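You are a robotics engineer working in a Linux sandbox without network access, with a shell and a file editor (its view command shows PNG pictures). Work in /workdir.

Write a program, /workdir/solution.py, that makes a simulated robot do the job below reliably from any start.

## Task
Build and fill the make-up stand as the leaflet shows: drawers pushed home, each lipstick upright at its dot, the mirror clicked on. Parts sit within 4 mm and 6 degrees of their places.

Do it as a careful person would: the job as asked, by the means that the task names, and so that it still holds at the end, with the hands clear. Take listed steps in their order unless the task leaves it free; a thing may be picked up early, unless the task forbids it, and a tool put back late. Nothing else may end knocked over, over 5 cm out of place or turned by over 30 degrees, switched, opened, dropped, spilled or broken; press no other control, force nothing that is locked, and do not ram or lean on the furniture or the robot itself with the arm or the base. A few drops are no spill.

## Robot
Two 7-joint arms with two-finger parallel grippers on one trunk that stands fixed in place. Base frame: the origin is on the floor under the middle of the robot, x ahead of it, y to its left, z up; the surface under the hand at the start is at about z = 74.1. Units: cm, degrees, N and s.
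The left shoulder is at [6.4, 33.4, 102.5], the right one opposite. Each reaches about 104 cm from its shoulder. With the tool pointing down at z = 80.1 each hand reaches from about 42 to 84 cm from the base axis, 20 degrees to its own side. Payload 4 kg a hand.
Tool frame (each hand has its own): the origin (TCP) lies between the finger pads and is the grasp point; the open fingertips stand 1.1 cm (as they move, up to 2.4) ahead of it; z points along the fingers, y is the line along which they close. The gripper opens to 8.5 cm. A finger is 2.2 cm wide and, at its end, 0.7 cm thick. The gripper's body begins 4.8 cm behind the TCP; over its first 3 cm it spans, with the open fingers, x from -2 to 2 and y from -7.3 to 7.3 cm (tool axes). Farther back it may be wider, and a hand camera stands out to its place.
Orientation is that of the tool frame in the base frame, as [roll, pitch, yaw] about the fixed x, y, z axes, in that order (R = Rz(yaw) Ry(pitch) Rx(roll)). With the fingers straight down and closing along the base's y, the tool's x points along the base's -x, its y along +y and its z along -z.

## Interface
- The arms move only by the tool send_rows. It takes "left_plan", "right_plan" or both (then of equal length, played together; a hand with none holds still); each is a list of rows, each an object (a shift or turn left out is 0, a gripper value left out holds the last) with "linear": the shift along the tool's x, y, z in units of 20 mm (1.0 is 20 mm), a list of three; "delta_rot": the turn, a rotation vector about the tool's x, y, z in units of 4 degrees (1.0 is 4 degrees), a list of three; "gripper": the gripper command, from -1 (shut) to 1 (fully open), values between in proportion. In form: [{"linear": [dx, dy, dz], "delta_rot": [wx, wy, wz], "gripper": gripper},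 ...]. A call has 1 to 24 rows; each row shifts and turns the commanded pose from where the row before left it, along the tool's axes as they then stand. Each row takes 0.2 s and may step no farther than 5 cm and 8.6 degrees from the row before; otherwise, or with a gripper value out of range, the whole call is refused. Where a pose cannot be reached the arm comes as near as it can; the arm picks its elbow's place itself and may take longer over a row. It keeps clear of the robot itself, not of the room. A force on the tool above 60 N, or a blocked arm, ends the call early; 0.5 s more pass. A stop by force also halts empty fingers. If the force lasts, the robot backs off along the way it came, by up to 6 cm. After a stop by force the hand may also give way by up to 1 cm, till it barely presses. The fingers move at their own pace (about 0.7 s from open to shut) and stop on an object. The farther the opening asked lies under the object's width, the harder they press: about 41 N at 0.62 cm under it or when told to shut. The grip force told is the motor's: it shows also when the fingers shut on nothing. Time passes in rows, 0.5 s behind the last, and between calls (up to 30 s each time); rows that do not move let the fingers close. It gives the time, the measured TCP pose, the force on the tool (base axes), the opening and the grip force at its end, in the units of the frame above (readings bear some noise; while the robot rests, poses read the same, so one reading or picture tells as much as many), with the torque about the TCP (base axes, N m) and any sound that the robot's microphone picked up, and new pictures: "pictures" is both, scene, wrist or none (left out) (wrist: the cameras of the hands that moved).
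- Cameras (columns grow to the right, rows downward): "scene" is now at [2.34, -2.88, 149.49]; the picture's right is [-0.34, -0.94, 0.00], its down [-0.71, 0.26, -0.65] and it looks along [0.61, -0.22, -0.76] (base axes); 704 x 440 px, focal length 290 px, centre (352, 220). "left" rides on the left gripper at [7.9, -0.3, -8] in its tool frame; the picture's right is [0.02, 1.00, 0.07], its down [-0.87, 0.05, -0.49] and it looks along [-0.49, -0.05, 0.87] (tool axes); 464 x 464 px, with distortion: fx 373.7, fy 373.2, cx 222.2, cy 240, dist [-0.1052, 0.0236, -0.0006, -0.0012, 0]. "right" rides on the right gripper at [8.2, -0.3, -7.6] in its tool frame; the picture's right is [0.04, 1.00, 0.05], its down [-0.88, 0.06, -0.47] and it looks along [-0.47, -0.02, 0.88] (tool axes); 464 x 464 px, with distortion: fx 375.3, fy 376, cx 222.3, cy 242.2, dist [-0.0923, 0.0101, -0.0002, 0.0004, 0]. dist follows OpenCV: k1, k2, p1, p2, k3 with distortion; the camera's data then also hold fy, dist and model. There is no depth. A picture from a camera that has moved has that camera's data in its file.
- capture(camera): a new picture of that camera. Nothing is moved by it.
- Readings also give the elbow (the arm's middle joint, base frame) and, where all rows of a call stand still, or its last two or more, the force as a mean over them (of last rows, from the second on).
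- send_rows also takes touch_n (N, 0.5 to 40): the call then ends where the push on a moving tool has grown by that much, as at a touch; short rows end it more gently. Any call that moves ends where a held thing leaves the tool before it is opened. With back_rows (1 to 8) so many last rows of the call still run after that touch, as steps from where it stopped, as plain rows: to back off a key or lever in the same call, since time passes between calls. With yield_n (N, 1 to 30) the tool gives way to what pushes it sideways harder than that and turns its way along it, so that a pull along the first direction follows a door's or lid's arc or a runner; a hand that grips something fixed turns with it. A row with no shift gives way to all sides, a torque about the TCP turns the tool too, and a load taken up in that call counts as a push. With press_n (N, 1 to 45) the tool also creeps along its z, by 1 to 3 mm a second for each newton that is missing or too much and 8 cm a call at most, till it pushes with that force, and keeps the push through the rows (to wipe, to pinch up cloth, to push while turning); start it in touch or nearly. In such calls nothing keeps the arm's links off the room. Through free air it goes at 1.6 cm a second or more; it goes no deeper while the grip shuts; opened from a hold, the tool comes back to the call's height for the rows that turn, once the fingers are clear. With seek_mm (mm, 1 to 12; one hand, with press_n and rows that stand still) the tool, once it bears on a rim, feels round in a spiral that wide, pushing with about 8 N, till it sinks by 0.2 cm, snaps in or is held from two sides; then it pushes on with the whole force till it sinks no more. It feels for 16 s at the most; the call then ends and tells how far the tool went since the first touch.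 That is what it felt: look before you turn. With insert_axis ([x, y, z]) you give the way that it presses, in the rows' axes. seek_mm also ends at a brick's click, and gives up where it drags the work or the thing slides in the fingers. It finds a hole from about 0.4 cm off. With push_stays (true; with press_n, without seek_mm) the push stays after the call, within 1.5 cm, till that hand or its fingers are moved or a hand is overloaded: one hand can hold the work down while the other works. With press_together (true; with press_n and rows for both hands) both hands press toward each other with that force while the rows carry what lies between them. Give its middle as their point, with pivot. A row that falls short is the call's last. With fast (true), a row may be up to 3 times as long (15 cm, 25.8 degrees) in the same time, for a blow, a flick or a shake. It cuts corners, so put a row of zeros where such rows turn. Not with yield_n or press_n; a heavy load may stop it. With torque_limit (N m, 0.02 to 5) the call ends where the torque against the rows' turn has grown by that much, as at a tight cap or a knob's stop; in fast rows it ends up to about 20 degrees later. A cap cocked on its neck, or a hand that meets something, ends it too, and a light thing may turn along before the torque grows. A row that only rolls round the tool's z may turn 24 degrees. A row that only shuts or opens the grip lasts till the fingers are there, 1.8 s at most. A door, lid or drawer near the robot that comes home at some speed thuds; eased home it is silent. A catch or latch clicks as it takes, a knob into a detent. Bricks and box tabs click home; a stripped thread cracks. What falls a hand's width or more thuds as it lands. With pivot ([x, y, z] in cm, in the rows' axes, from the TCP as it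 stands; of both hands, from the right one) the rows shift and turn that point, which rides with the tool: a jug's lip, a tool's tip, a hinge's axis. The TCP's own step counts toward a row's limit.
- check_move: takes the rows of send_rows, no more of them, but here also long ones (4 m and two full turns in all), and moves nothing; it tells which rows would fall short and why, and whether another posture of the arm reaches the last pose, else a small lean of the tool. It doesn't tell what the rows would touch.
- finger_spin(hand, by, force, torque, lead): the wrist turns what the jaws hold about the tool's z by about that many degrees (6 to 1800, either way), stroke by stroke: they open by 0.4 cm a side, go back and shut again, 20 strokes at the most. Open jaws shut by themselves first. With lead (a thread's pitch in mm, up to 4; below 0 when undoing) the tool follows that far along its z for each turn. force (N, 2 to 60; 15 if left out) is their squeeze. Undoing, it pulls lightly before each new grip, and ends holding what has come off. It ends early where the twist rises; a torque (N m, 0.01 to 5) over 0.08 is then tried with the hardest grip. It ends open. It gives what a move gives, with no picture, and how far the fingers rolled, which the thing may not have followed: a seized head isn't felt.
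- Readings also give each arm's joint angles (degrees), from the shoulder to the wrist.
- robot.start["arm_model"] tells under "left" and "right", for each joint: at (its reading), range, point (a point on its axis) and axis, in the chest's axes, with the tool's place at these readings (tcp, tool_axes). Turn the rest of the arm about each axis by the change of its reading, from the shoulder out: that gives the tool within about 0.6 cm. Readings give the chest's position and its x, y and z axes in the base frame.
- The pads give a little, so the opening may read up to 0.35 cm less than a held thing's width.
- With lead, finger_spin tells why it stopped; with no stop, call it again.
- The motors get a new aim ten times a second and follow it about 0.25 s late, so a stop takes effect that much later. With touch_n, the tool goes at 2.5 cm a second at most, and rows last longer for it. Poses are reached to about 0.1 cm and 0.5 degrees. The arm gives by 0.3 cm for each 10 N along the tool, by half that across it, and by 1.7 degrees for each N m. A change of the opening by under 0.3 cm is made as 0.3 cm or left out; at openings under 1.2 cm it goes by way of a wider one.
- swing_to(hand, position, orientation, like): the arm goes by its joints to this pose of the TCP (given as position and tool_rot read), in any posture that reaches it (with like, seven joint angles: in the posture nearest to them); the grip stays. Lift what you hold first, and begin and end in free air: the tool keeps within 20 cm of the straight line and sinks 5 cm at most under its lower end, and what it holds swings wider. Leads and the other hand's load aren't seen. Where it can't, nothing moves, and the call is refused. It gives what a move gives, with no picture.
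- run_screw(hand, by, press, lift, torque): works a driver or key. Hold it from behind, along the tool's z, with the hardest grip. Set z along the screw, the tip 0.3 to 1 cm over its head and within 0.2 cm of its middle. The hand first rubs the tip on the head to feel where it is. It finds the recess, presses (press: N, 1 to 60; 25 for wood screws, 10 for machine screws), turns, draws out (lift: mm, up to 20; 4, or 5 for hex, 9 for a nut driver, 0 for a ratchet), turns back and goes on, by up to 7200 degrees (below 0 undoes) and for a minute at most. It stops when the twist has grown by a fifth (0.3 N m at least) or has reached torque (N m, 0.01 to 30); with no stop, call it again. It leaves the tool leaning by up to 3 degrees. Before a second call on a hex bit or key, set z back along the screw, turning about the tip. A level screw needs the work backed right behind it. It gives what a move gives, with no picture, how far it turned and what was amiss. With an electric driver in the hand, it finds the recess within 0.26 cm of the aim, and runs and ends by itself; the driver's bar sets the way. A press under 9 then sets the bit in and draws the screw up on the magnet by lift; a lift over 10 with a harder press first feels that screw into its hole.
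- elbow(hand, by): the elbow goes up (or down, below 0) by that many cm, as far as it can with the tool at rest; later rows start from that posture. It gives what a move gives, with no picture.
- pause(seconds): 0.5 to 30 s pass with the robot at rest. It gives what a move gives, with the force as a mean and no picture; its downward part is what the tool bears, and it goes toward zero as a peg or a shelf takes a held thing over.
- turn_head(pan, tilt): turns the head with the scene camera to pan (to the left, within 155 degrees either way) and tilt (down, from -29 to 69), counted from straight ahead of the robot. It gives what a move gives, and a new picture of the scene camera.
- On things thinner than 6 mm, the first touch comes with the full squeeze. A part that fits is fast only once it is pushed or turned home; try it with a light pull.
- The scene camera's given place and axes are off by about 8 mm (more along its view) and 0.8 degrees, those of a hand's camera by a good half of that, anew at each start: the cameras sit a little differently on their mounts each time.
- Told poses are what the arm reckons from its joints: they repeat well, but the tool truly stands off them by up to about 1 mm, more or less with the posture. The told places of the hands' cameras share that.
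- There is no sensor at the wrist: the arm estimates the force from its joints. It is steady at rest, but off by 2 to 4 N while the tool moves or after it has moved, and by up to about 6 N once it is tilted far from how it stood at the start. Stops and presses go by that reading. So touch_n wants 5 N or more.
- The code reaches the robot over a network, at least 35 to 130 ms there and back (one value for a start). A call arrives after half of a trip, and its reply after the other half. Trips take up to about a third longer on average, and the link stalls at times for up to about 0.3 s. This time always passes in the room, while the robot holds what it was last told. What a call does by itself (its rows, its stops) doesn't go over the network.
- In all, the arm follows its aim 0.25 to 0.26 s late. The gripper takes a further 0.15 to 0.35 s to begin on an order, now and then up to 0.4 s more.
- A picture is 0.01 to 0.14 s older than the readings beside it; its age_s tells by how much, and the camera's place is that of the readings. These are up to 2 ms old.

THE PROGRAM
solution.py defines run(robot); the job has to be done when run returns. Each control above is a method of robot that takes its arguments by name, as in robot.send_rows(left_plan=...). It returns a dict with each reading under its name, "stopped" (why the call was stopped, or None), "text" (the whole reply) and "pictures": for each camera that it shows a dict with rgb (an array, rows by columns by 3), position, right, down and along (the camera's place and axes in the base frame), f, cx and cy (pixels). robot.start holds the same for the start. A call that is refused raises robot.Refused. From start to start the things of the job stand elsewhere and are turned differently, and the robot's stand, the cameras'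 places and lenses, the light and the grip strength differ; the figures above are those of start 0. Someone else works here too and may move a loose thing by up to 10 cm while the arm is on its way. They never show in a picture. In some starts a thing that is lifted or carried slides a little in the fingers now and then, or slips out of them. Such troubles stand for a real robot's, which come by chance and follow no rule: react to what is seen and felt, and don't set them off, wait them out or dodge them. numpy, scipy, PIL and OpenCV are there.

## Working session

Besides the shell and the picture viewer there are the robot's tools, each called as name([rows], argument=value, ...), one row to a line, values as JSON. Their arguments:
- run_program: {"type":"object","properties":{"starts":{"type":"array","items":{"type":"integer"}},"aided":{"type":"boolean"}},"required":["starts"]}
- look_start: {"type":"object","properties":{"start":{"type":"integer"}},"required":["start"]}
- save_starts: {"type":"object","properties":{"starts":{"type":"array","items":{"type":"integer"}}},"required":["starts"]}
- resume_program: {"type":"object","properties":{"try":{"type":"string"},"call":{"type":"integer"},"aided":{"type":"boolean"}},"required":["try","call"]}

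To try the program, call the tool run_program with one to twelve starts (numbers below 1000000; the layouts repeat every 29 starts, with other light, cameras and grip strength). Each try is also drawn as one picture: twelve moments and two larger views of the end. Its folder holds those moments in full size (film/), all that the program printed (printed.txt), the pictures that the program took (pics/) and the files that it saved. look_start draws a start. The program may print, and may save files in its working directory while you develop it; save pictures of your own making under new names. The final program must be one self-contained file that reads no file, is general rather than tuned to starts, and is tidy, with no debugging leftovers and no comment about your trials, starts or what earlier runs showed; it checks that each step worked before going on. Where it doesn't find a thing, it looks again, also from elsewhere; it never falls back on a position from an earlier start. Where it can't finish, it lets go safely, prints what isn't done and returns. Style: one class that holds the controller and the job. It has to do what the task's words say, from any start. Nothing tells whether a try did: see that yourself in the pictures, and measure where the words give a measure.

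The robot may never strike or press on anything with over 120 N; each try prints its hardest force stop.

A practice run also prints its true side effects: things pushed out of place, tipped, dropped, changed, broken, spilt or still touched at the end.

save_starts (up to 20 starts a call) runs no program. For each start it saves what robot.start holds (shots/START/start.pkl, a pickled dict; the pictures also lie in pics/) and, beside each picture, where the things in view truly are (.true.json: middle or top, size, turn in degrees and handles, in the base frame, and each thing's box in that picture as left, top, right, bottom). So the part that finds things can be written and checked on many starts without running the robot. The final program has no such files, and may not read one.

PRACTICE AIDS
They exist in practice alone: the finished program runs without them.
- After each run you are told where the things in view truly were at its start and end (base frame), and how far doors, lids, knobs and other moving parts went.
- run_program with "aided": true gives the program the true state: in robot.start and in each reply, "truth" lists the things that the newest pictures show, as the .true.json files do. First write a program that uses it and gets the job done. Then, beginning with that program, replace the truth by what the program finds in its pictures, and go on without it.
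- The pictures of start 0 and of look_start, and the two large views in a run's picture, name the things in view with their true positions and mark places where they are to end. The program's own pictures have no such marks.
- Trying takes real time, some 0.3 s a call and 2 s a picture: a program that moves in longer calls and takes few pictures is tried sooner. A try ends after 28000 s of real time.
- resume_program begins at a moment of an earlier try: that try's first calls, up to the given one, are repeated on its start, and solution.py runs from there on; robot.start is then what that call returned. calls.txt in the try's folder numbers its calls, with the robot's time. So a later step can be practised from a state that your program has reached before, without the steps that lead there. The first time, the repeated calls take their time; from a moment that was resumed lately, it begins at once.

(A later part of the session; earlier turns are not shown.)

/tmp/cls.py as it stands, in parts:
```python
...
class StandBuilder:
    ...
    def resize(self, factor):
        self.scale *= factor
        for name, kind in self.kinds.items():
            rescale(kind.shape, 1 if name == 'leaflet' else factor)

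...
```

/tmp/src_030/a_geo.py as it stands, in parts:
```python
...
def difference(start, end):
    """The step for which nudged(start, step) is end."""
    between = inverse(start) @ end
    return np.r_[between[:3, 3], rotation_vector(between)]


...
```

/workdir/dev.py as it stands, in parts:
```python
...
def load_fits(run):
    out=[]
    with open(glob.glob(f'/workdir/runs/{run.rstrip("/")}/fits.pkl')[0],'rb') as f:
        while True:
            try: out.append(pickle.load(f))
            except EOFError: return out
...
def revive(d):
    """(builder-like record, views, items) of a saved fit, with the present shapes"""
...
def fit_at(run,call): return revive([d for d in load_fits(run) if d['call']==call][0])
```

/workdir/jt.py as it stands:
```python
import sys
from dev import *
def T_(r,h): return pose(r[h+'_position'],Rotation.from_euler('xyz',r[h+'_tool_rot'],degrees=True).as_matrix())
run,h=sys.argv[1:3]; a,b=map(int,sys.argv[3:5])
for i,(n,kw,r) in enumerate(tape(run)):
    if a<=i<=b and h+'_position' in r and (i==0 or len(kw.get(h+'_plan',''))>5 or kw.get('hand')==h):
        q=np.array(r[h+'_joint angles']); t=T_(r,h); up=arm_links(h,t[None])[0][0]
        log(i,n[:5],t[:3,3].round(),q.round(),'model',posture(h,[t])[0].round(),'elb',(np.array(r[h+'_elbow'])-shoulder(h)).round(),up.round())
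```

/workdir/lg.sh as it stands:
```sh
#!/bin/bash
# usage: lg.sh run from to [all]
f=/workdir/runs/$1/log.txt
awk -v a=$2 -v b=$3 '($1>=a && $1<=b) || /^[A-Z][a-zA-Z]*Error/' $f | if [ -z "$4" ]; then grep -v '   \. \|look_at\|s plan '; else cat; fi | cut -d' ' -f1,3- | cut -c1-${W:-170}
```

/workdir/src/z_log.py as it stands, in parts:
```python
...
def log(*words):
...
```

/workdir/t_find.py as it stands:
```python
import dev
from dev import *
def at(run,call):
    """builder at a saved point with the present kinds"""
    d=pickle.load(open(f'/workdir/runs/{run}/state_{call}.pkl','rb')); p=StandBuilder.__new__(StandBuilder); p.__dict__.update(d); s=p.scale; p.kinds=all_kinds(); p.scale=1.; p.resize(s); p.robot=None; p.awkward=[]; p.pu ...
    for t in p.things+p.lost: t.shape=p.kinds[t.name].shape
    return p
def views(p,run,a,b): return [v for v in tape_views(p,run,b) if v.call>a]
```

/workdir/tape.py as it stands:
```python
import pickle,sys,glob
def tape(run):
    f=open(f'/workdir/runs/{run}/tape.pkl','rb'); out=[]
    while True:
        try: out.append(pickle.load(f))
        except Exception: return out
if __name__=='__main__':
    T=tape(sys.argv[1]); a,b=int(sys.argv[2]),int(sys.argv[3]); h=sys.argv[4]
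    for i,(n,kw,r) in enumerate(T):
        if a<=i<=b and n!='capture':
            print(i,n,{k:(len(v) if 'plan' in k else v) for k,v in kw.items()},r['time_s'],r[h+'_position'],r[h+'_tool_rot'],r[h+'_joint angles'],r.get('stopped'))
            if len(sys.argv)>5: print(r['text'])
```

View /tmp/a.jpg

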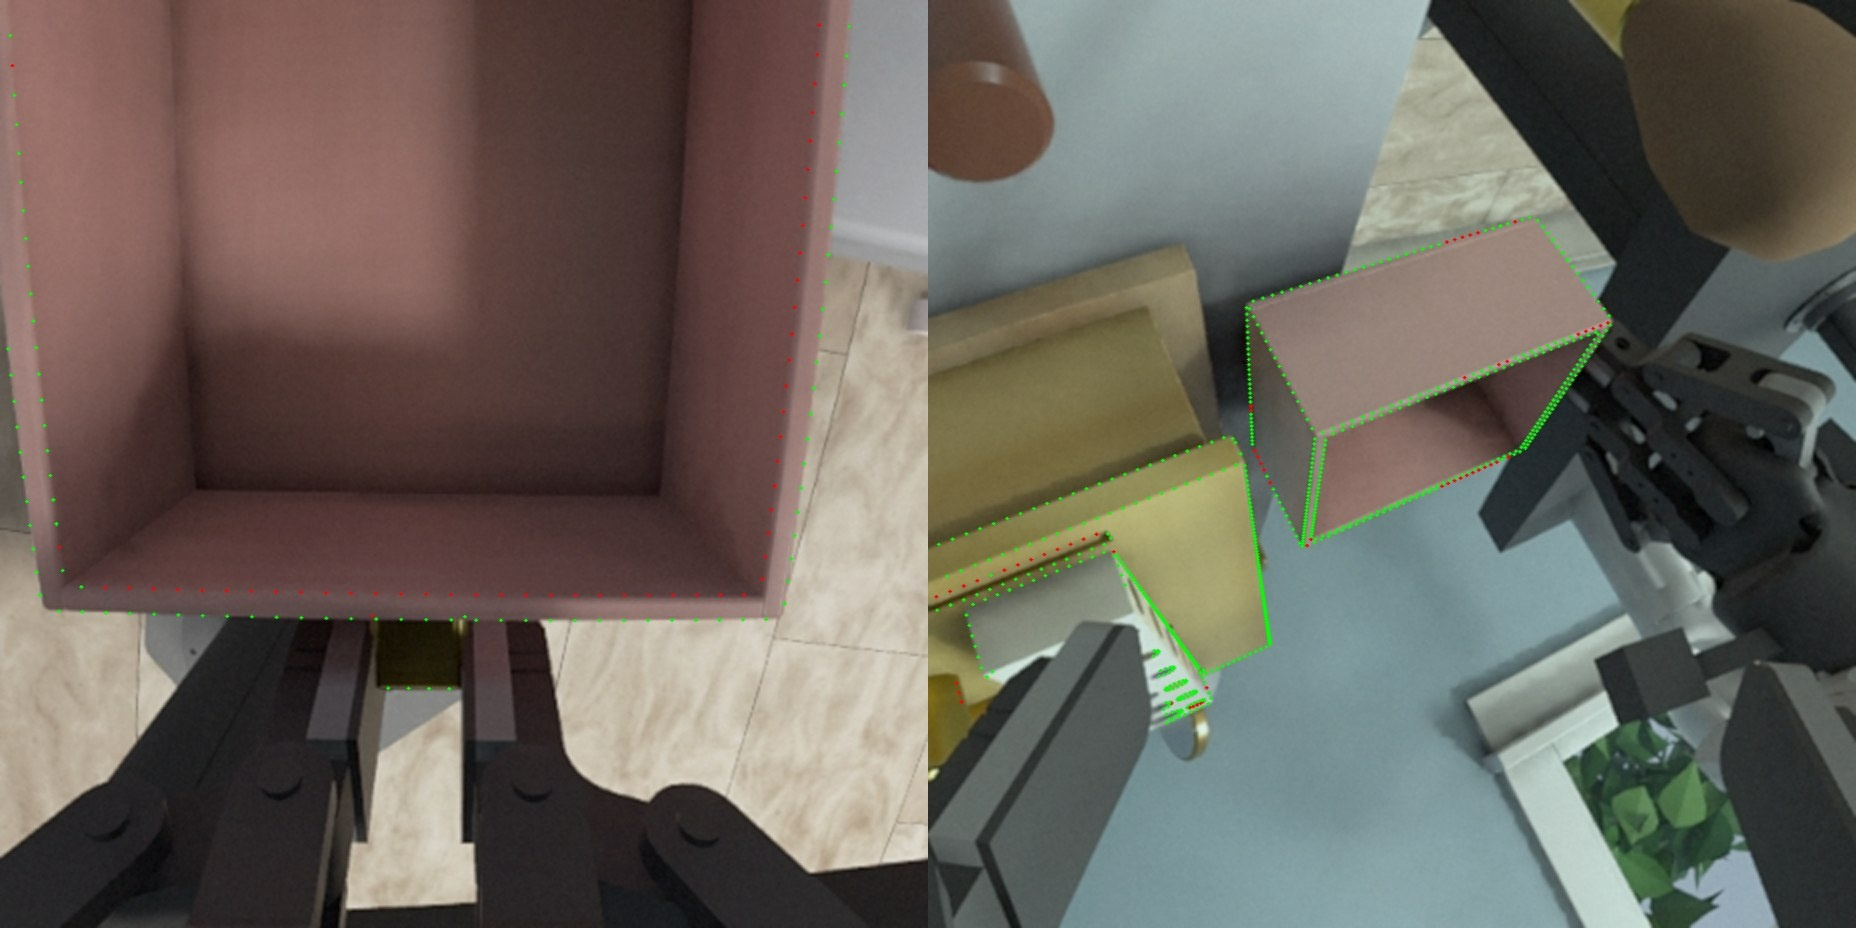

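```bash
cd /workdir && W=200 ./lg.sh 032_start15 77 135 | grep 'drawer' | head; echo ...; W=200 ./lg.sh 032_start15 700 790 all | grep -v 's plan\| plan \|look_at' | awk '$1<=717 || !/   \. /' | head -50; python jt.py 032_start15 right 710 717
```

```text
77 MISHAP the fingers did not close on the drawer work>advance>carry_out>fetch>grasp
110 still drawer 0.80 819.67 [-0.05 -0.02 0.03 -0.14 0.48 0.12]
110 still drawer 0.08 1288.29 [-0.62 -0.49 0.12 -1 -1.38 1.71]
116 measure drawer 0.07 [-0.73 -0.69 0.14 0.65 -0.22 0.16] [0 -0.04 0.01 0.06 -0.01 0]
123 likeliest drawer 0.64 6 [66.27 1.32 73.74]
123 REFOUND drawer [66.27 1.32 73.74 -0.1 0.1 -115.2]
...
700 measure powder brush 0.82 [0.06 0.03 0.14 0.37 -0.54 0] deck 0.77 [0 0.02 -0.02 0.04 0.05 -0.06] [-0.09 -0.18 -0.06 0.22 -0.11 0.04]
700 PLACED powder brush [0.04 -0.01 0.07 -0.44 0.42 0]
700 POINT 18
700 CHOSEN post right [0 0 5.4] -10 1.38 3.50 right [0 0 5.4] -10 2.14 2.50 meet None cost 3.52
701    . r 2 [60.99 -32.38 93.04] err [-0.1 0.01 -0.02] 0.30 F [-2.5 1.9 1.2] open 3.52  
703    . r 10 [40.28 -46.13 87.37] err [-0.11 0.02 -0.01] 0.39 F [-0.6 2.4 1.4] open 3.52  
704 measure post 0.76 [0 0 0 -0.01 -0.01 0.77]
705    . r 6 [40.12 -45.63 84.59] err [-0.11 0.04 -0.04] 0.31 F [-1.2 1.3 1.7] open 3.52  
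706    . r 4 [40.17 -44.88 80.48] err [-0.04 0.07 -0.01] 0.31 F [-0.8 1.1 0.8] open 3.52 {'touch_n': 9} 
707    . r 2 [40.16 -44.92 80.5] err [-0.05 0.03 0.01] 0.31 F [0.4 1.4 1] open 1.12  
708    . r 8 [40.13 -44.92 85.85] err [-0.08 0.03 0.06] 0.31 F [-0.3 1.3 -0.1] open 1.12  
708 travel fault left 9.12 ease -9.12 [77 42 0 88 73 52 176] 4 84 [43.81 -22.82 95.8 125.8 15.3 90.3] [44 44 108 180 0 0]
712    . l 84 [34.19 -22.11 74.35] err [-9.81 -66.11 -33.65] 56.60 F [0.9 -3.1 4.4] open 8.48  
712 SWING left [51 74.5 -45.2 108.6 -46.4 -82.5 -5.2]
713 SWING left [36.8 58.9 -35.1 106.2 -38.2 -31.6 1.7]
716    . r 17 [59.67 -16.85 94.58] err [0.47 0.21 2.57] 1.94 F [-0.6 1.3 35] open 1.12  
716 MISHAP the right arm did not arrive work>advance>carry_out>insert>travel
716 POINT mishap
717    . r 17 [43.69 -62.35 106.25] err [-0.31 -0.08 -1.75] 1.94 F [0.9 1.4 -0.6] open 1.12  
739 still deck 0.22 1556.02 [0.2 0.46 -0.04 -0.65 -1 1.14]
746 measure deck 0.20 [-0.28 0.67 -0.02 -0.87 -0.22 0.27] [-0.01 0.02 0 -0.04 -0.01 0]
746 likeliest deck 0.39 19 [59.11 -15.45 80.42]
752 likeliest deck 0.36 19 [59.1 -15.48 80.41]
756 likeliest deck 0.35 19 [59.11 -15.5 80.41]
769 likeliest deck 0.36 19 [59.07 -15.48 80.41]
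775 likeliest deck 0.36 19 [59.07 -15.5 80.42]
788 likeliest deck 0.35 19 [59.08 -15.48 80.42]
0 0s 716 send_ [60 -17 95] [5 36 -11 76 -4 64 79] model [11 36 0 76 -11 65 84] elb [25 2 34] [24 5 34]
0 0s 717 send_ [44 -62 106] [-26 24 18 73 -6 85 43] model [-37 24 0 73 1 85 37] elb [15 -8 38] [14 -10 38]
```

```bash
cd /workdir && python jt.py 032_start15 left 690 715 | cut -c1-170; python tape.py 032_start15 709 713 left | cut -c1-420; grep -h 'travel fault\|TANGLED\|SWING' runs/032_*/log.txt | cut -d' ' -f3- | cut -c1-150 | awk '$1!="travel" || $4>1.5'
```

```text
0 0s 690 elbow [44 -23 96] [66 44 -17 86 -97 -61 -47] model [76 43 0 87 74 52 135] elb [12 -26 30] [7 -28 31]
0 0s 709 send_ [40 -22 99] [64 42 -26 88 -96 -69 149] model [80 39 0 89 71 55 -28] elb [13 -25 31] [5 -26 33]
0 0s 710 send_ [39 -22 99] [57 46 -41 88 -90 -78 175] model [81 39 0 89 70 56 0] elb [17 -25 30] [4 -26 33]
0 0s 711 send_ [26 -32 86] [76 66 -37 86 -67 -87 68] model [96 59 0 87 92 61 -118] elb [10 -37 17] [-4 -36 22]
0 0s 712 send_ [34 -22 74] [51 74 -45 109 -46 -82 -5] model [81 61 0 110 126 50 147] elb [26 -31 12] [6 -36 20]
0 0s 713 swing [39 -24 77] [37 59 -35 106 -38 -32 2] model [60 52 0 107 -179 22 124] elb [29 -21 22] [17 -29 26]
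0 0s 714 swing [44 44 108] [-15 12 2 87 0 81 17] model [-16 12 0 87 0 81 16] elb [8 3 41] [8 2 41]
709 send_rows {'left_plan': 24} 1153.1 [39.94, -22.13, 98.55] [-124.2, -1.9, -98.9] [64.5, 42.2, -26.3, 88.1, -96.5, -69.1, 148.7] None
710 send_rows {'left_plan': 24} 1154.9 [39.36, -22.01, 98.94] [-126.8, 20.5, -114.8] [57.4, 45.7, -40.9, 87.9, -89.9, -78.3, 175.4] None
711 send_rows {'left_plan': 24} 1157.7 [26.19, -32.49, 86.43] [-134.1, -57.1, -75.8] [75.6, 66.4, -37.4, 85.9, -67.4, -86.9, 67.9] None
712 send_rows {'left_plan': 12} 1160.6 [34.19, -22.11, 74.35] [135.3, -37.8, 25.7] [51.0, 74.5, -45.2, 108.6, -46.4, -82.5, -5.2] None
713 swing_to {'hand': 'left', 'position': [44.0, 44.0, 108.0], 'orientation': [180, 0, 0], 'like': [-16.144338780283487, 11.630664674645596, 0.0, 87.088420541246, -6.818802053195041e-15, 81.28091478410843, 16.144338780283494]} 1164.2 [38.92, -23.64, 76.6] [142.5, -22.8, 3.0] [36.8, 58.9, -35.1, 106.2, -38.2, -31.6, 1.7] stopped (left hand): the arm was blocked (hand on something outside); the commanded pose is now th
travel fault right 1.97 ease 34.19 [27 51 0 56 0 72 -21] 1 17 [62.32 -4.88 82.26 -179.9 -0.1 5.2] [59.98 -0.62 81.42 180 0.6 -83.6]
TANGLED left [-10.8 11.7 6.7 86.7 -1.2 81.7 17.7] [40.38 -6.54 94.11 -132.6 -9.2 -95.8]
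TANGLED left [55.7 27.5 -15.7 124.8 -78.8 -47.7 -99.8] [46.36 -3.93 95.44 -118.2 -4.8 -177.6]
SWING left [121 -16.4 126.1 87.9 -166.4 -82.7 -175.5]
SWING right [29.8 16.2 62.1 89.3 -14.6 82.8 33]
travel fault right 2.74 ease -2.74 [72 48 0 41 34 115 60] 2 21 [36.76 9.78 94.62 -179.6 40.1 124.1] [44 -44 108 180 0 0]
travel fault left 1.70 ease 17.78 [14 58 0 40 -5 53 10] 2 17 [85.23 11.02 82.25 180 -30.2 -22.1] [50.13 1.49 94.02 -154.5 32.5 -90.2]
travel fault left 6.11 ease -6.11 [50 16 0 122 147 38 -100] 22 34 [62.34 10.5 94.3 179.9 40.4 110.8] [50.84 -10.3 91.56 -101.5 -60.8 -104.1]
TANGLED left [-7.8 37 -19 91.5 -39.5 40.5 -88.8] [50.84 -10.3 91.56 -101.5 -60.8 -104.1]
travel fault left 4.15 ease -4.15 [-165 8 180 115 -11 35 16] 6 21 [44 44 108 180 0 0] [50.84 -10.3 91.56 -101.5 -60.8 -104.1]
travel fault left 2.76 ease -2.76 [52 19 0 104 85 27 92] 25 31 [50.84 -10.3 91.56 -101.5 -60.8 -104.1] [55.72 -7.47 100.81 175.4 41.4 147.5]
TANGLED left [-113.2 -56.3 -167.3 124 -34 -77.8 20] [55.72 -7.47 100.81 175.4 41.4 147.5]
travel fault left 4.15 ease -4.15 [-165 8 180 115 -11 35 16] 11 21 [50.84 -10.3 91.56 -101.5 -60.8 -104.1] [44 44 108 180 0 0]
SWING left [-65.1 39.8 -93.9 85.1 -140.1 -96.3 155.4]
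SWING left [-65.1 39.8 -93.9 85.1 -140.1 -96.3 155.4]
SWING left [-65.1 39.8 -93.9 85.1 -140.1 -96.3 155.4]
SWING left [37.4 24 80.3 89.1 -24 87 43.6]
travel fault left 5.24 ease -5.24 [31 25 0 120 -139 29 73] 12 24 [65.52 15.54 92.52 108.5 -63.1 -26.1] [43.98 -22.93 96.1 125.7 15.5 90.7]
travel fault left 9.12 ease -9.12 [77 42 0 88 73 52 176] 4 84 [43.81 -22.82 95.8 125.8 15.3 90.3] [44 44 108 180 0 0]
SWING left [51 74.5 -45.2 108.6 -46.4 -82.5 -5.2]
SWING left [36.8 58.9 -35.1 106.2 -38.2 -31.6 1.7]
travel fault left 1.54 ease -1.54 [48 46 0 63 -61 41 -168] 18 24 [59.15 -1.84 105.39 152.8 -2 14] [45.81 -37.52 92.33 -124.4 17.8 167.6]
SWING left [36.4 21.7 75.6 88.6 -21 85.8 39.8]
TANGLED right [-12.2 44.8 22.1 99.2 -57 89.4 -96.2] [42.34 -1.15 89.67 145.8 35.7 135.2]
travel fault right 3.40 ease -3.40 [-158 8 -180 114 11 48 57] 10 26 [44 -51.98 108 180 0 0] [42.34 -1.15 89.67 145.8 35.7 135.2]
travel fault right 3.20 ease -3.20 [-156 8 -180 114 17 50 94] 15 34 [44 -51.98 108 180 0 0] [42.14 -4.34 89.41 -146.5 35.4 -134.7]
travel fault right 3.20 ease -3.20 [-156 8 -180 114 17 50 94] 15 34 [42.14 -4.34 89.41 -146.5 35.4 -134.7] [44 -51.98 108 180 0 0]
travel fault right 1.74 ease 33.35 [10 48 0 55 0 76 12] 16 22 [41.02 9.88 81.96 180 0.5 -91.8] [67.26 -21.85 81.08 179.9 -0.5 22.7]
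travel fault left 1.68 ease 21.34 [57 54 0 43 0 82 -132] 1 8 [41.86 -21.74 83.27 179.6 -0.3 75] [47.61 -9.06 91.79 180 -0.4 82.5]
travel fault right 1.97 ease 36.89 [-7 20 0 101 0 59 16] 8 19 [43.82 -63.64 83.25 -179.9 -0.2 -15] [50.92 -7.66 91.8 -180 0.1 37.5]
travel fault left 2.99 ease -2.99 [-12 20 0 112 -72 84 -169] 4 45 [45.03 11.57 92.11 -110.2 -30.4 -164.9] [36.49 -29.06 86.36 -179.9 -40 0]
TANGLED left [-14.3 45.8 -2.6 120.7 -77.8 73.1 -136.2] [36.49 -29.06 86.36 -179.9 -40 0]
TANGLED left [-4.7 44 -0.8 78.7 -49.5 92.2 22.8] [36.15 -36.27 86.39 179.7 40.1 164.8]
SWING right [14.2 21.2 60.4 83.8 -18.7 85.3 45.9]
travel fault left 1.55 ease -1.55 [-12 29 0 105 -73 83 -168] 4 35 [50.43 12.11 89.07 -110.2 -30.4 -164.9] [44 44 108 180 0 0]
travel fault left 1.75 ease 33.56 [16 52 0 56 0 72 29] 8 12 [58.99 47.96 84.85 -179.6 -0.3 -25.9] [66.75 15.55 83.44 -179.8 0 -44.7]
travel fault right 5.33 ease -5.33 [22 69 0 56 84 16 -95] 15 18 [67.58 -15.09 92.97 -140 37.7 -29.4] [91.63 -7.39 81.76 180 -55 2.2]
travel fault left 83.71 ease 28.94 [39 43 0 51 -26 54 -22] 3 26 [60.72 -28.78 94.71 142.9 -16 -2.3] [45.62 -36.56 86.1 -114.1 -14.6 -98.9]
travel fault right 2.52 ease 11.32 [23 54 0 33 -10 93 97] 3 18 [64.86 -2.51 83.5 179.6 -9.8 120.1] [62.31 10.61 92.08 -179.9 -9.9 44.7]
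TANGLED left [15.1 28.6 38.8 117.8 -75.8 78.5 -116.5] [47.4 1.45 97.96 -125.6 10.1 -91.4]
travel fault left 5.55 ease -5.55 [24 22 0 144 -170 61 144] 10 25 [55.76 23.36 103.2 149.2 -47.2 -37.3] [48.93 -11.8 92.49 112.5 -4.5 83.3]
SWING left [112.9 -20.3 122.4 85.4 -162.8 -83.8 -170.9]
travel fault right 2.25 ease -2.25 [37 39 0 94 -99 27 -150] 4 23 [56.36 32.15 89.6 115.9 -12.7 154.3] [58.48 0.67 87.84 -179.3 0.4 -105]
travel fault left 6.86 ease -6.86 [-30 19 0 117 -64 80 -177] 9 28 [47.63 33.91 92.15 174.6 -82.8 -79.8] [39.02 -1.22 106.31 160.2 26.2 139.4]
SWING left [-175.4 -34.5 -104 74.9 -33.8 94.6 65.6]
```

```bash
cd /workdir && grep -h 's measure' runs/03[12]_*/log.txt | grep -o '\] \(base\|deck\) [0-9.]*' | awk '{print $2,$3}' | sort -k2 -n | head -24 | tr '\n' ';'; echo; W=200 ./lg.sh 032_start11 338 340; W=200 ./lg.sh 032_start5 160 175 all | grep -v 's plan\| plan \|look_at'; python jt.py 032_start5 right 163 173 | cut -c1-170; cat dry.py
```

```text
deck 0.16;deck 0.31;base 0.49;base 0.53;base 0.54;base 0.54;base 0.56;base 0.56;base 0.57;base 0.58;base 0.58;base 0.59;base 0.60;base 0.60;base 0.60;base 0.60;base 0.61;base 0.63;base 0.63;base 0.63;base 0.63;base 0.64;base 0.64;base 0.64;
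340 measure drawer 0.75 [-0.12 0.02 -0.55 6.95 1.26 2.1] deck 0.16 [-0.02 0.31 0.02 -0.01 0 0.18] [0 0.02 0.01 -0.05 0 -0.01]
340 MISHAP the stand is not where it was work>advance>push_home>look_over>measure_at_stand
340 POINT mishap
161 measure back panel 0.82 [0.12 0.05 0.06 0.25 -0.1 0.12] base 0.70 [0.09 0 0.05 0.13 -0.01 0] [0.03 -0.03 -0.01 -0.14 0.02 0.02]
161 PLACED back panel [0.06 0.02 -0.02 0.14 -0.06 0.05]
161 POINT 5
161 CHOSEN deck right [0 5.2 3.1] 55 15.48 4.70 right [0 5.2 3.1] 55 9.51 4.70 meet None cost 24.98
162    . r 2 [67.54 -15.12 92.99] err [-0.04 -0.03 0.02] 0.31 F [2.1 -0.5 0.3] open 4.73  
162 travel fault right 5.33 ease -5.33 [22 69 0 56 84 16 -95] 15 18 [67.58 -15.09 92.97 -140 37.7 -29.4] [91.63 -7.39 81.76 180 -55 2.2]
163    . l 24 [44.06 49.87 108.05] err [0.06 0.03 0.05] 0.46 F [-0.2 -1.5 0] open 2.99  
165    . r 18 [91.58 -7.44 81.7] err [-0.05 -0.05 -0.06] 0.28 F [-0.9 -5.3 0.1] open 4.73  
166 measure deck 0.65 [0 0 0 -0.05 -0.01 -0.01]
167    . r 6 [93.82 -7.44 80.15] err [-0.11 -0.08 0.02] 0.30 F [-0.6 -5 1.2] open 4.73  
168    . r 4 [97.25 -7.35 77.68] err [-0.09 -0.11 -0.01] 0.37 F [0.4 -4.3 1.5] open 4.73 {'touch_n': 9} 
169    . r 2 [97.25 -7.31 77.7] err [-0.09 -0.07 0.01] 0.18 F [-0.5 -5 1.8] open 2.31  
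170    . r 5 [96.8 -7.59 77.87] err [-0.54 -0.35 -2.82] 1.21 F [-0.3 -2.9 -2.6] open 2.31  stopped in row 5 (right hand): the arm was blocked
170 MISHAP stopped in row 5 (right hand): the arm was blocked work>advance>carry_out>fetch>move>play
170 POINT mishap
171    . r 23 [92.93 -9.02 80.81] err [48.93 34.98 -27.19] 45.98 F [0.4 -3.1 -3.3] open 2.31  stopped in row 5 (right hand): the arm was blocked
171 MISHAP stopped in row 5 (right hand): the arm was blocked take_stock>park>play
171 POINT mishap
172    . r 22 [43.78 -44.39 107] err [-0.22 -0.39 -1] 0.30 F [0.4 -0.3 -2.8] open 2.31  
173    . l 14 [65.94 8.01 112.31] err [-0.06 0.01 0.38] 0.58 F [0.8 -0.3 0.6] open 8.52  
175    . l 7 [65.97 28.07 112.24] err [-0.03 0.07 0.31] 0.65 F [-0.9 -1 2.5] open 8.52  
0 0s 165 send_ [92 -7 82] [34 72 31 56 -15 6 -21] model [22 69 0 56 83 17 -94] elb [33 22 13] [36 15 15]
0 0s 167 send_ [94 -7 80] [32 76 32 48 -15 10 -22] model [22 74 0 47 68 17 -79] elb [35 21 10] [38 15 12]
0 0s 171 send_ [93 -9 81] [29 75 30 40 -11 26 -19] model [21 73 0 39 36 29 -42] elb [36 19 11] [38 14 12]
0 0s 172 send_ [44 -44 107] [6 12 28 90 -6 80 23] model [-17 12 0 89 0 79 16] elb [9 0 41] [8 -2 41]
import sys,os; os.environ['OMP_NUM_THREADS']=os.environ['OPENBLAS_NUM_THREADS']='1'
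import dev
from dev import *
class Dry(StandBuilder):
    def picture(self,hand):
        return Record(told=self.tool(hand)@self.mounts[hand].told,name=hand)
    def lower(self,*a): r=super().lower(*a); self.state["stopped"]="touch"; return r
    def approach(self,part,hold): b=part.pose; super().approach(part,hold); part.pose=b; return True
    def measure(self,views,items,spreads,*a,**k):
        for t in items:
            if not t.hand and getattr(t,'place',None) and t.name!='drawer':
                S=min(seat_of(t.place)@self.kinds[t.name].turns,key=lambda f:apart(f,t.pose)[1])
                if apart(S,t.pose)[0]<.5: t.pose=S
        if len(views)<2 and len(items)>1: self.blind.append(items[0].name)
        return [1.]*len(items)
    def grasp(self,part,hold): self.w=hold.grip.width; super().grasp(part,hold); self.w=0; self.grasps+=1
    def best_guess(self,*a): pass
    def read_dots(self): self.dots_read=True
    def inspect_stand(self,*a): pass
class Fake:
    class Refused(Exception): pass
    def __init__(self,p): self.p=p; self.rows=0
    def check_move(self,**kw): return dict(text='')
    def elbow(self,**kw): return self.p.state
    def send_rows(self,**kw):
        p=self.p; s=dict(p.state,stopped=None,text='',heard='snap'); LOG.calls+=1
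        for h in SIDES:
            if h+'_plan' in kw:
                T=p.tool(h)
                for r in kw[h+'_plan']:
                    st=np.r_[np.array(r['linear'])*2,np.array(r['delta_rot'])*4]; assert norm(st[:3])<5 and norm(st[3:])<8.6,st
                    T=nudged(T,st); self.rows+=1
                    if 'gripper' in r: s[h+'_opening']=max((r['gripper']+1)/2*8.5,p.w if r['gripper']==-1 else 0)
                s[h+'_position']=T[:3,3]; s[h+'_tool_rot']=Rotation.from_matrix(T[:3,:3]).as_euler('xyz',degrees=True); s[h+'_joint angles']=posture(h,[T])[0]
        return s
def one(i):
    LOG.file=open(f'/workdir/w/dry{i}.txt','w'); LOG.calls=0; LOG.t0=t0=time.time(); dev.log_point=lambda s,*w: log('POINT',*w); dev.log_play=lambda *a:0; dev.sightings=lambda *a:0; dev.support=lambda *a:(1,99)
    p=ready(f'/workdir/w/{i}.pkl'); p.__class__=Dry; p.robot=Fake(p); p.w=0; p.grasps=0; p.blind=[]; p.state=dict(p.state)
    for h,side in SIDES.items():
        p.parks[h]=shift(44,side*max(44,side*p.base.pose[1,3]+42),108)@FINGERS_DOWN; T=p.aims[h]=p.parks[h].copy()
        p.state.update({h+'_position':T[:3,3],h+'_tool_rot':Rotation.from_matrix(T[:3,:3]).as_euler('xyz',degrees=True),h+'_joint angles':posture(h,[T])[0]})
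    err=''
    try: p.work()
    except Exception as e: err=repr(e)+' in '+'>'.join(f.name for f in traceback.extract_tb(e.__traceback__)[2:]); log(traceback.format_exc()); pickle.dump({k:v for k,v in p.__dict__.items() if k!='robot'},open(f'/workdir/w/fail{i}.pkl','wb'))
    L=open(LOG.file.name).read().split('\n'); C=[l.split() for l in L if 'CHOSEN' in l]
    hard=[f"{w[3]}{float(w[-1]):.0f}{'' if w[-3]=='None' else 'H'}" for w in C if float(w[-1])>24]
    faults=[round(float(l.split()[5]),1) for l in L if 'travel fault' in l and float(l.split()[5])>4]
    return f"{i}: {len(p.stand)-1}/19 grasps {p.grasps} drags {sum('DRAG' in l for l in L)} rows {p.robot.rows} {time.time()-t0:.0f}s {' '.join(hard)} faults {faults} {'blind '+str(p.blind) if p.blind else ''} {err}"
if __name__=='__main__':
    import multiprocessing as mp
    ids=sys.argv[1:] or sorted((os.path.basename(f)[:-4] for f in glob.glob('/workdir/w/[0-9]*.pkl')),key=int)
    with mp.Pool(2) as P:
        for r in P.imap(one,ids): print(r,flush=True)
```

```bash
cd /workdir && W=200 ./lg.sh 032_start11 312 385 all | grep -v 's plan\| plan \|look_at' | awk '($1>=324 && $1<=340) || !/   \. /' | awk '!($2=="still" && $(NF-7)>.55)'; python - <<'E'
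import cv2,numpy as np
r='runs/032_start11/'
cv2.imwrite('/tmp/a.jpg',cv2.resize(cv2.imread(r+'fit_0340_drawer.jpg'),None,fx=.7,fy=.7))
E
```

```text
315 measure drawer 0.89 [-0.01 0 -0.01 0 0.04 -0.01]
319 travel fault left 0.41 ease 36.12 [7 45 0 67 0 67 -137] 24 29 [66.59 32.1 82.96 -179.9 0.2 -57.6] [64.49 25.76 82.06 -179.9 0 130.3]
325    . r 11 [61.8 7.55 92.94] err [-0.03 -0.24 0.13] 0.17 F [-0.3 -2 0.7] open 8.48  
327 measure drawer 0.86 [0 0 0.02 -0.16 0.01 -0.05] deck 0.70 [0.01 0.02 -0.03 0.05 0.07 -0.06] [-0.01 0.02 0.05 -0.01 0.04 0.01]
328    . l 4 [63.54 24.92 81.84] err [-0.08 -0.1 -0.03] 0.30 F [-0.1 0.8 -1.9] open 0.36 {'touch_n': 7} 
329    . l 2 [63.56 24.98 81.29] err [-0.06 -0.04 -0.04] 0.30 F [-1.1 0.4 -0.7] open 0.36  
330    . l 17 [57.67 19.91 81.32] err [-0.01 -0.09 -0.07] 0.46 F [1.5 -0.1 -3.5] open 0.36 {'touch_n': 7} 
330 slid [-0.08 -4.72 -0.01 -0.29 -0.13 0.33]
331    . l 2 [57.6 19.79 81.33] err [-0.08 -0.21 -0.06] 0.42 F [0.7 -1 -0.5] open 2.80  
332    . l 7 [57.58 19.86 88.33] err [-0.13 -0.16 -0.06] 0.28 F [1.6 1 -1.3] open 2.80  
332 POINT 7
333    . l 2 [57.57 19.87 88.34] err [-0.14 -0.15 -0.05] 0.37 F [1.7 0.8 -1.3] open 0.00  
334    . r 19 [43.89 -43.96 107.87] err [-0.11 0.04 -0.13] 0.33 F [-1.8 -0.1 -0.2] open 8.48  
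336    . l 15 [62.98 21.12 84.8] err [-0.12 -0.15 -0.03] 0.21 F [1.3 0 -0.7] open 0.00  
339    . r 16 [64.48 4.5 100.49] err [0.02 -0.02 -0.07] 0.28 F [-1.3 -0.6 -1.4] open 8.48  
340 measure drawer 0.75 [-0.12 0.02 -0.55 6.95 1.26 2.1] deck 0.16 [-0.02 0.31 0.02 -0.01 0 0.18] [0 0.02 0.01 -0.05 0 -0.01]
340 MISHAP the stand is not where it was work>advance>push_home>look_over>measure_at_stand
340 POINT mishap
371 still deck 0.18 2489.58 [0.17 -0.1 0.01 -0.08 0.61 -4.38]
375 measure deck 0.18 [0.19 -0.07 -0.07 -0.47 0.43 -4.46] [-0.01 0 0 0.01 -0.04 0.02]
375 likeliest deck 0.63 6 [50.29 2.64 81.63]
375 measure deck 0.79 [0 0.01 0.03 -0.04 0.05 -0.04] [0 -0.03 -0.07 -0.06 -0.06 -0.01] [0 0.02 0.01 0.01 -0.03 -0.05] [0 0.03 0.07 0.01 -0.01 0.11]
375 still drawer 0.23 388.36 [-0.6 0.15 -0.03 0.92 0.78 -3.59]
381 measure drawer 0.18 [-0.48 0.17 -0.03 1.03 1.07 -5.17] [-0.02 0.01 0 0 -0.02 -0.01]
```

View /tmp/a.jpg

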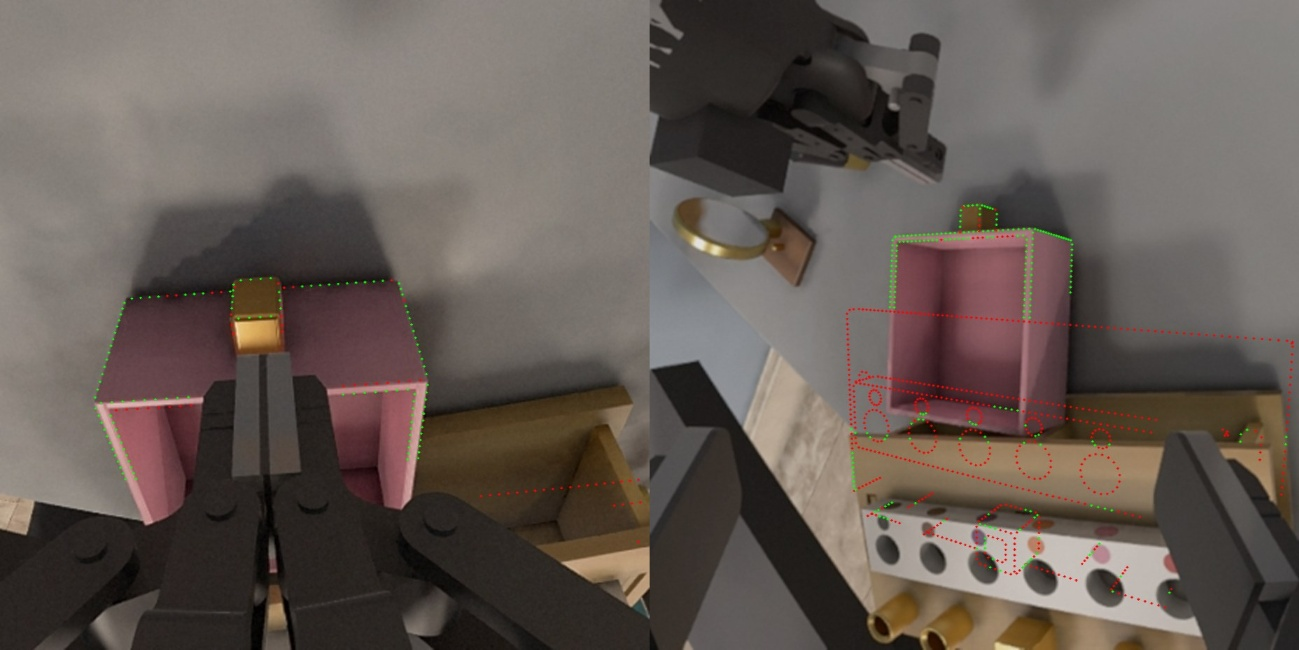

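```bash
cd /workdir && cat > t_dr.py <<'E'
from t_find import *
F=load_fits('032_start11'); print([(d['call'],d['tag']) for d in F if 300<d['call']<430])
a=fit_at('032_start11',340)[0]; b=revive([d for d in F if d['call']==375][-1])[0]; c=fit_at('032_start11',327)[0]
p=at('032_start11',332); dr=p.stand[-1]; print('scale',p.scale,'upright at',12.1*p.scale,'deck at',12.7*p.scale, 'seat',dr.place.seat[:3,3])
B=[t for t in b.things if t.name=='base'][0].pose
print('base moved',difference(p.base.pose,B)); print('drawer from home',difference(B@dr.place.seat,dr.pose))
# uprights as fitted in the pictures before each drawer goes in
for run in ('032_start11','032_start15','032_start7','032_start5','032_start12','032_start16'):
    L=open(f'runs/{run}/log.txt').read().split('\n')
    print(run,[l.split(' ',4)[4] for l in L if 'PLACED upright' in l],[l.split(' ',4)[4] for l in L if 'PLACED deck' in l])
    print([l.split(' ',4)[4] for l in L if 'PLACED drawer' in l])
E
python t_dr.py; W=200 ./lg.sh 032_start7 0 999 all | grep -B5 -A6 'slid .0.04 -11' | cut -c1-200
```

```text
[(303, 'deck'), (310, 'deck'), (315, 'drawer'), (327, 'drawer'), (340, 'drawer'), (375, 'deck'), (375, 'deck'), (381, 'drawer'), (386, 'drawer'), (386, 'refound'), (390, 'drawer'), (400, 'drawer'), (413, 'drawer'), (424, 'drawer'), (428, 'drawer')]
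scale 0.9485325369531626 upright at 11.477243697133268 deck at 12.046363219305166 seat [5.6  0.19 1.33]
base moved [-0.46  6.74 -0.03  0.24 -0.05  8.75]
drawer from home [ -1.35 -12.04   0.12  -0.06  -0.3   -8.91]
032_start11 ['[-0.03 0 0.01 0.11 0.16 -0.16]', '[-0.03 0 0.01 0.11 0.57 0.36]', '[-0.03 -0.03 -0.04 0.32 0.04 -0.33]'] ['[-0.02 0 0.01 -0.21 0.16 0.1]']
['[-0.1 -2.91 0.03 -0.28 0.2 0.14]', '[-0.01 0.03 -0.05 -0.49 0.04 -0.86]', '[-0.05 -4.68 -0.02 -0.34 0.42 0.23]', '[-0.13 -0.03 0.13 0.4 0.32 0.41]']
032_start15 ['[0 -0.04 0.02 -0.02 -0.19 -0.16]', '[-0.05 -0.04 -0.04 0.03 0.01 -0.1]', '[0 0.01 -0.03 0.07 -0.24 -0.27]'] []
['[-0.01 -2.83 0.14 -0.56 -0.27 -0.05]', '[-0.04 0.19 0.09 -1.04 -1.4 -0.35]', '[-0.05 -2.79 0.13 -0.98 -0.32 0.37]', '[-0.02 0.25 -0.03 -2.44 -0.02 -0.73]']
032_start7 ['[0.01 0 0 -0.07 -0.15 0.32]', '[0.02 0.03 0 -0.2 -0.23 0.08]', '[0.02 0.04 -0.02 -0.21 -0.06 -0.3]'] ['[-0.13 -0.02 -0.02 -0.17 0.01 0.09]']
['[-0.05 -4.77 0.03 -0.63 0.04 0.35]', '[-0.05 0.09 0 -0.1 -0.16 -0.01]', '[-0.14 -4.79 0.02 -0.49 0.31 0.34]', '[-0.06 0.02 0 -0.04 -0.13 -0.01]']
032_start5 ['[0.01 -0.04 -0.05 -0.21 0.38 -0.11]', '[0.02 0.01 -0.01 0.12 0.1 -0.2]', '[0.04 0.03 -0.01 0.34 -0.3 0.1]'] ['[-0.04 -0.16 0.07 -0.41 0.15 0.19]']
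['[0.04 -3 0.07 -0.32 0.11 0.18]', '[-0.07 -0.17 0.12 -0.69 0.66 1.08]', '[0.01 -3.01 0.12 -0.27 0.03 -0.03]', '[-0.11 -0.04 0.06 -1.02 -0.22 -0.09]']
032_start12 ['[-0.02 0.01 0.02 0.14 0.08 0.12]', '[0.01 0.02 -0.03 0.45 -0.36 -0.3]', '[0.05 -0.03 -0.01 0.3 0.13 -0.01]'] ['[-0.01 -0.06 0.09 0.06 -0.14 -0.04]']
['[0.01 -2.88 0.09 0.19 0.08 0.09]', '[0.05 -0.06 0.18 0.8 1.27 -0.49]', '[-0.1 -4.86 0.14 0.47 -0.03 0.19]', '[0.03 0.04 0.09 -0.01 0.46 0.37]']
032_start16 ['[0.02 -0.02 -0.04 0.09 -0.13 0.09]', '[-0.04 -0.02 0.02 -0.08 0.05 -0.09]', '[-0.07 -0.05 0.03 0.2 1.04 -0.2]'] ['[-0.02 -0.03 0.06 0.06 0.06 -0.05]']
['[0.05 -4.83 0.05 0.47 0.03 0.12]', '[0.11 0.14 0.2 1.12 0.44 -0.25]', '[-0.13 -2.93 0.08 0.62 0.09 0.55]', '[-0.09 0.18 0.05 -0.65 0.05 0.71]']
321 measure drawer 0.78 [-0.04 0.06 0 -0.04 0.33 -0.04] deck 0.82 [0 -0.11 0.03 0.1 -0.01 0.03] [-0.03 -0.02 0.01 -0.06 0.05 -0.01]
322    . l 3 [73.39 15.12 81.59] err [-0.03 -0.06 0.09] 0.21 F [0 -0.2 -0.3] open 0.40 {'touch_n': 7} 
323    . l 2 [73.33 15.1 80.99] err [-0.08 -0.08 0.03] 0.21 F [-0.7 -0.5 -1.8] open 0.40  
324    . l 2 [73.43 15.12 81.03] err [-0.04 -0.11 0.09] 0.24 F [-2.1 -1.5 -1.7] open 0.40  
325    . l 17 [72.32 14.7 81.04] err [6.07 2.74 0.02] 0.24 F [1.3 -1.9 -2] open 0.40 {'touch_n': 7} stopped in row 5 (left hand): touch; the commanded pose now lies on the row's line, as far along as 
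325 slid [0.04 -11.56 0.13 -0.08 0.05 -0.33]
326    . l 4 [73.45 15.17 80.98] err [-0.02 -0.06 0] 0.32 F [-0.6 0.3 -1.5] open 0.40 {'touch_n': 12} 
327    . l 4 [74.47 15.61 81.56] err [0 -0.05 -0.04] 0.20 F [-1 -0.5 -1.4] open 0.40 {'touch_n': 12} 
328 look_at right 23.59
329 measure drawer 0.76 [0 0.01 0 0.07 0.01 -0.06] deck 0.82 [0.05 0.29 0.01 0.06 0 0.61] [-0.04 0.01 0.01 -0.04 0 0]
330    . l 4 [73.09 15.28 81.49] err [0.02 -0.02 0] 0.14 F [0.3 -1.1 -2] open 0.40 {'touch_n': 7} 
331    . l 2 [73.11 15.27 80.93] err [0.04 -0.03 -0.02] 0.05 F [0.4 -0.3 -0.8] open 0.40  
```

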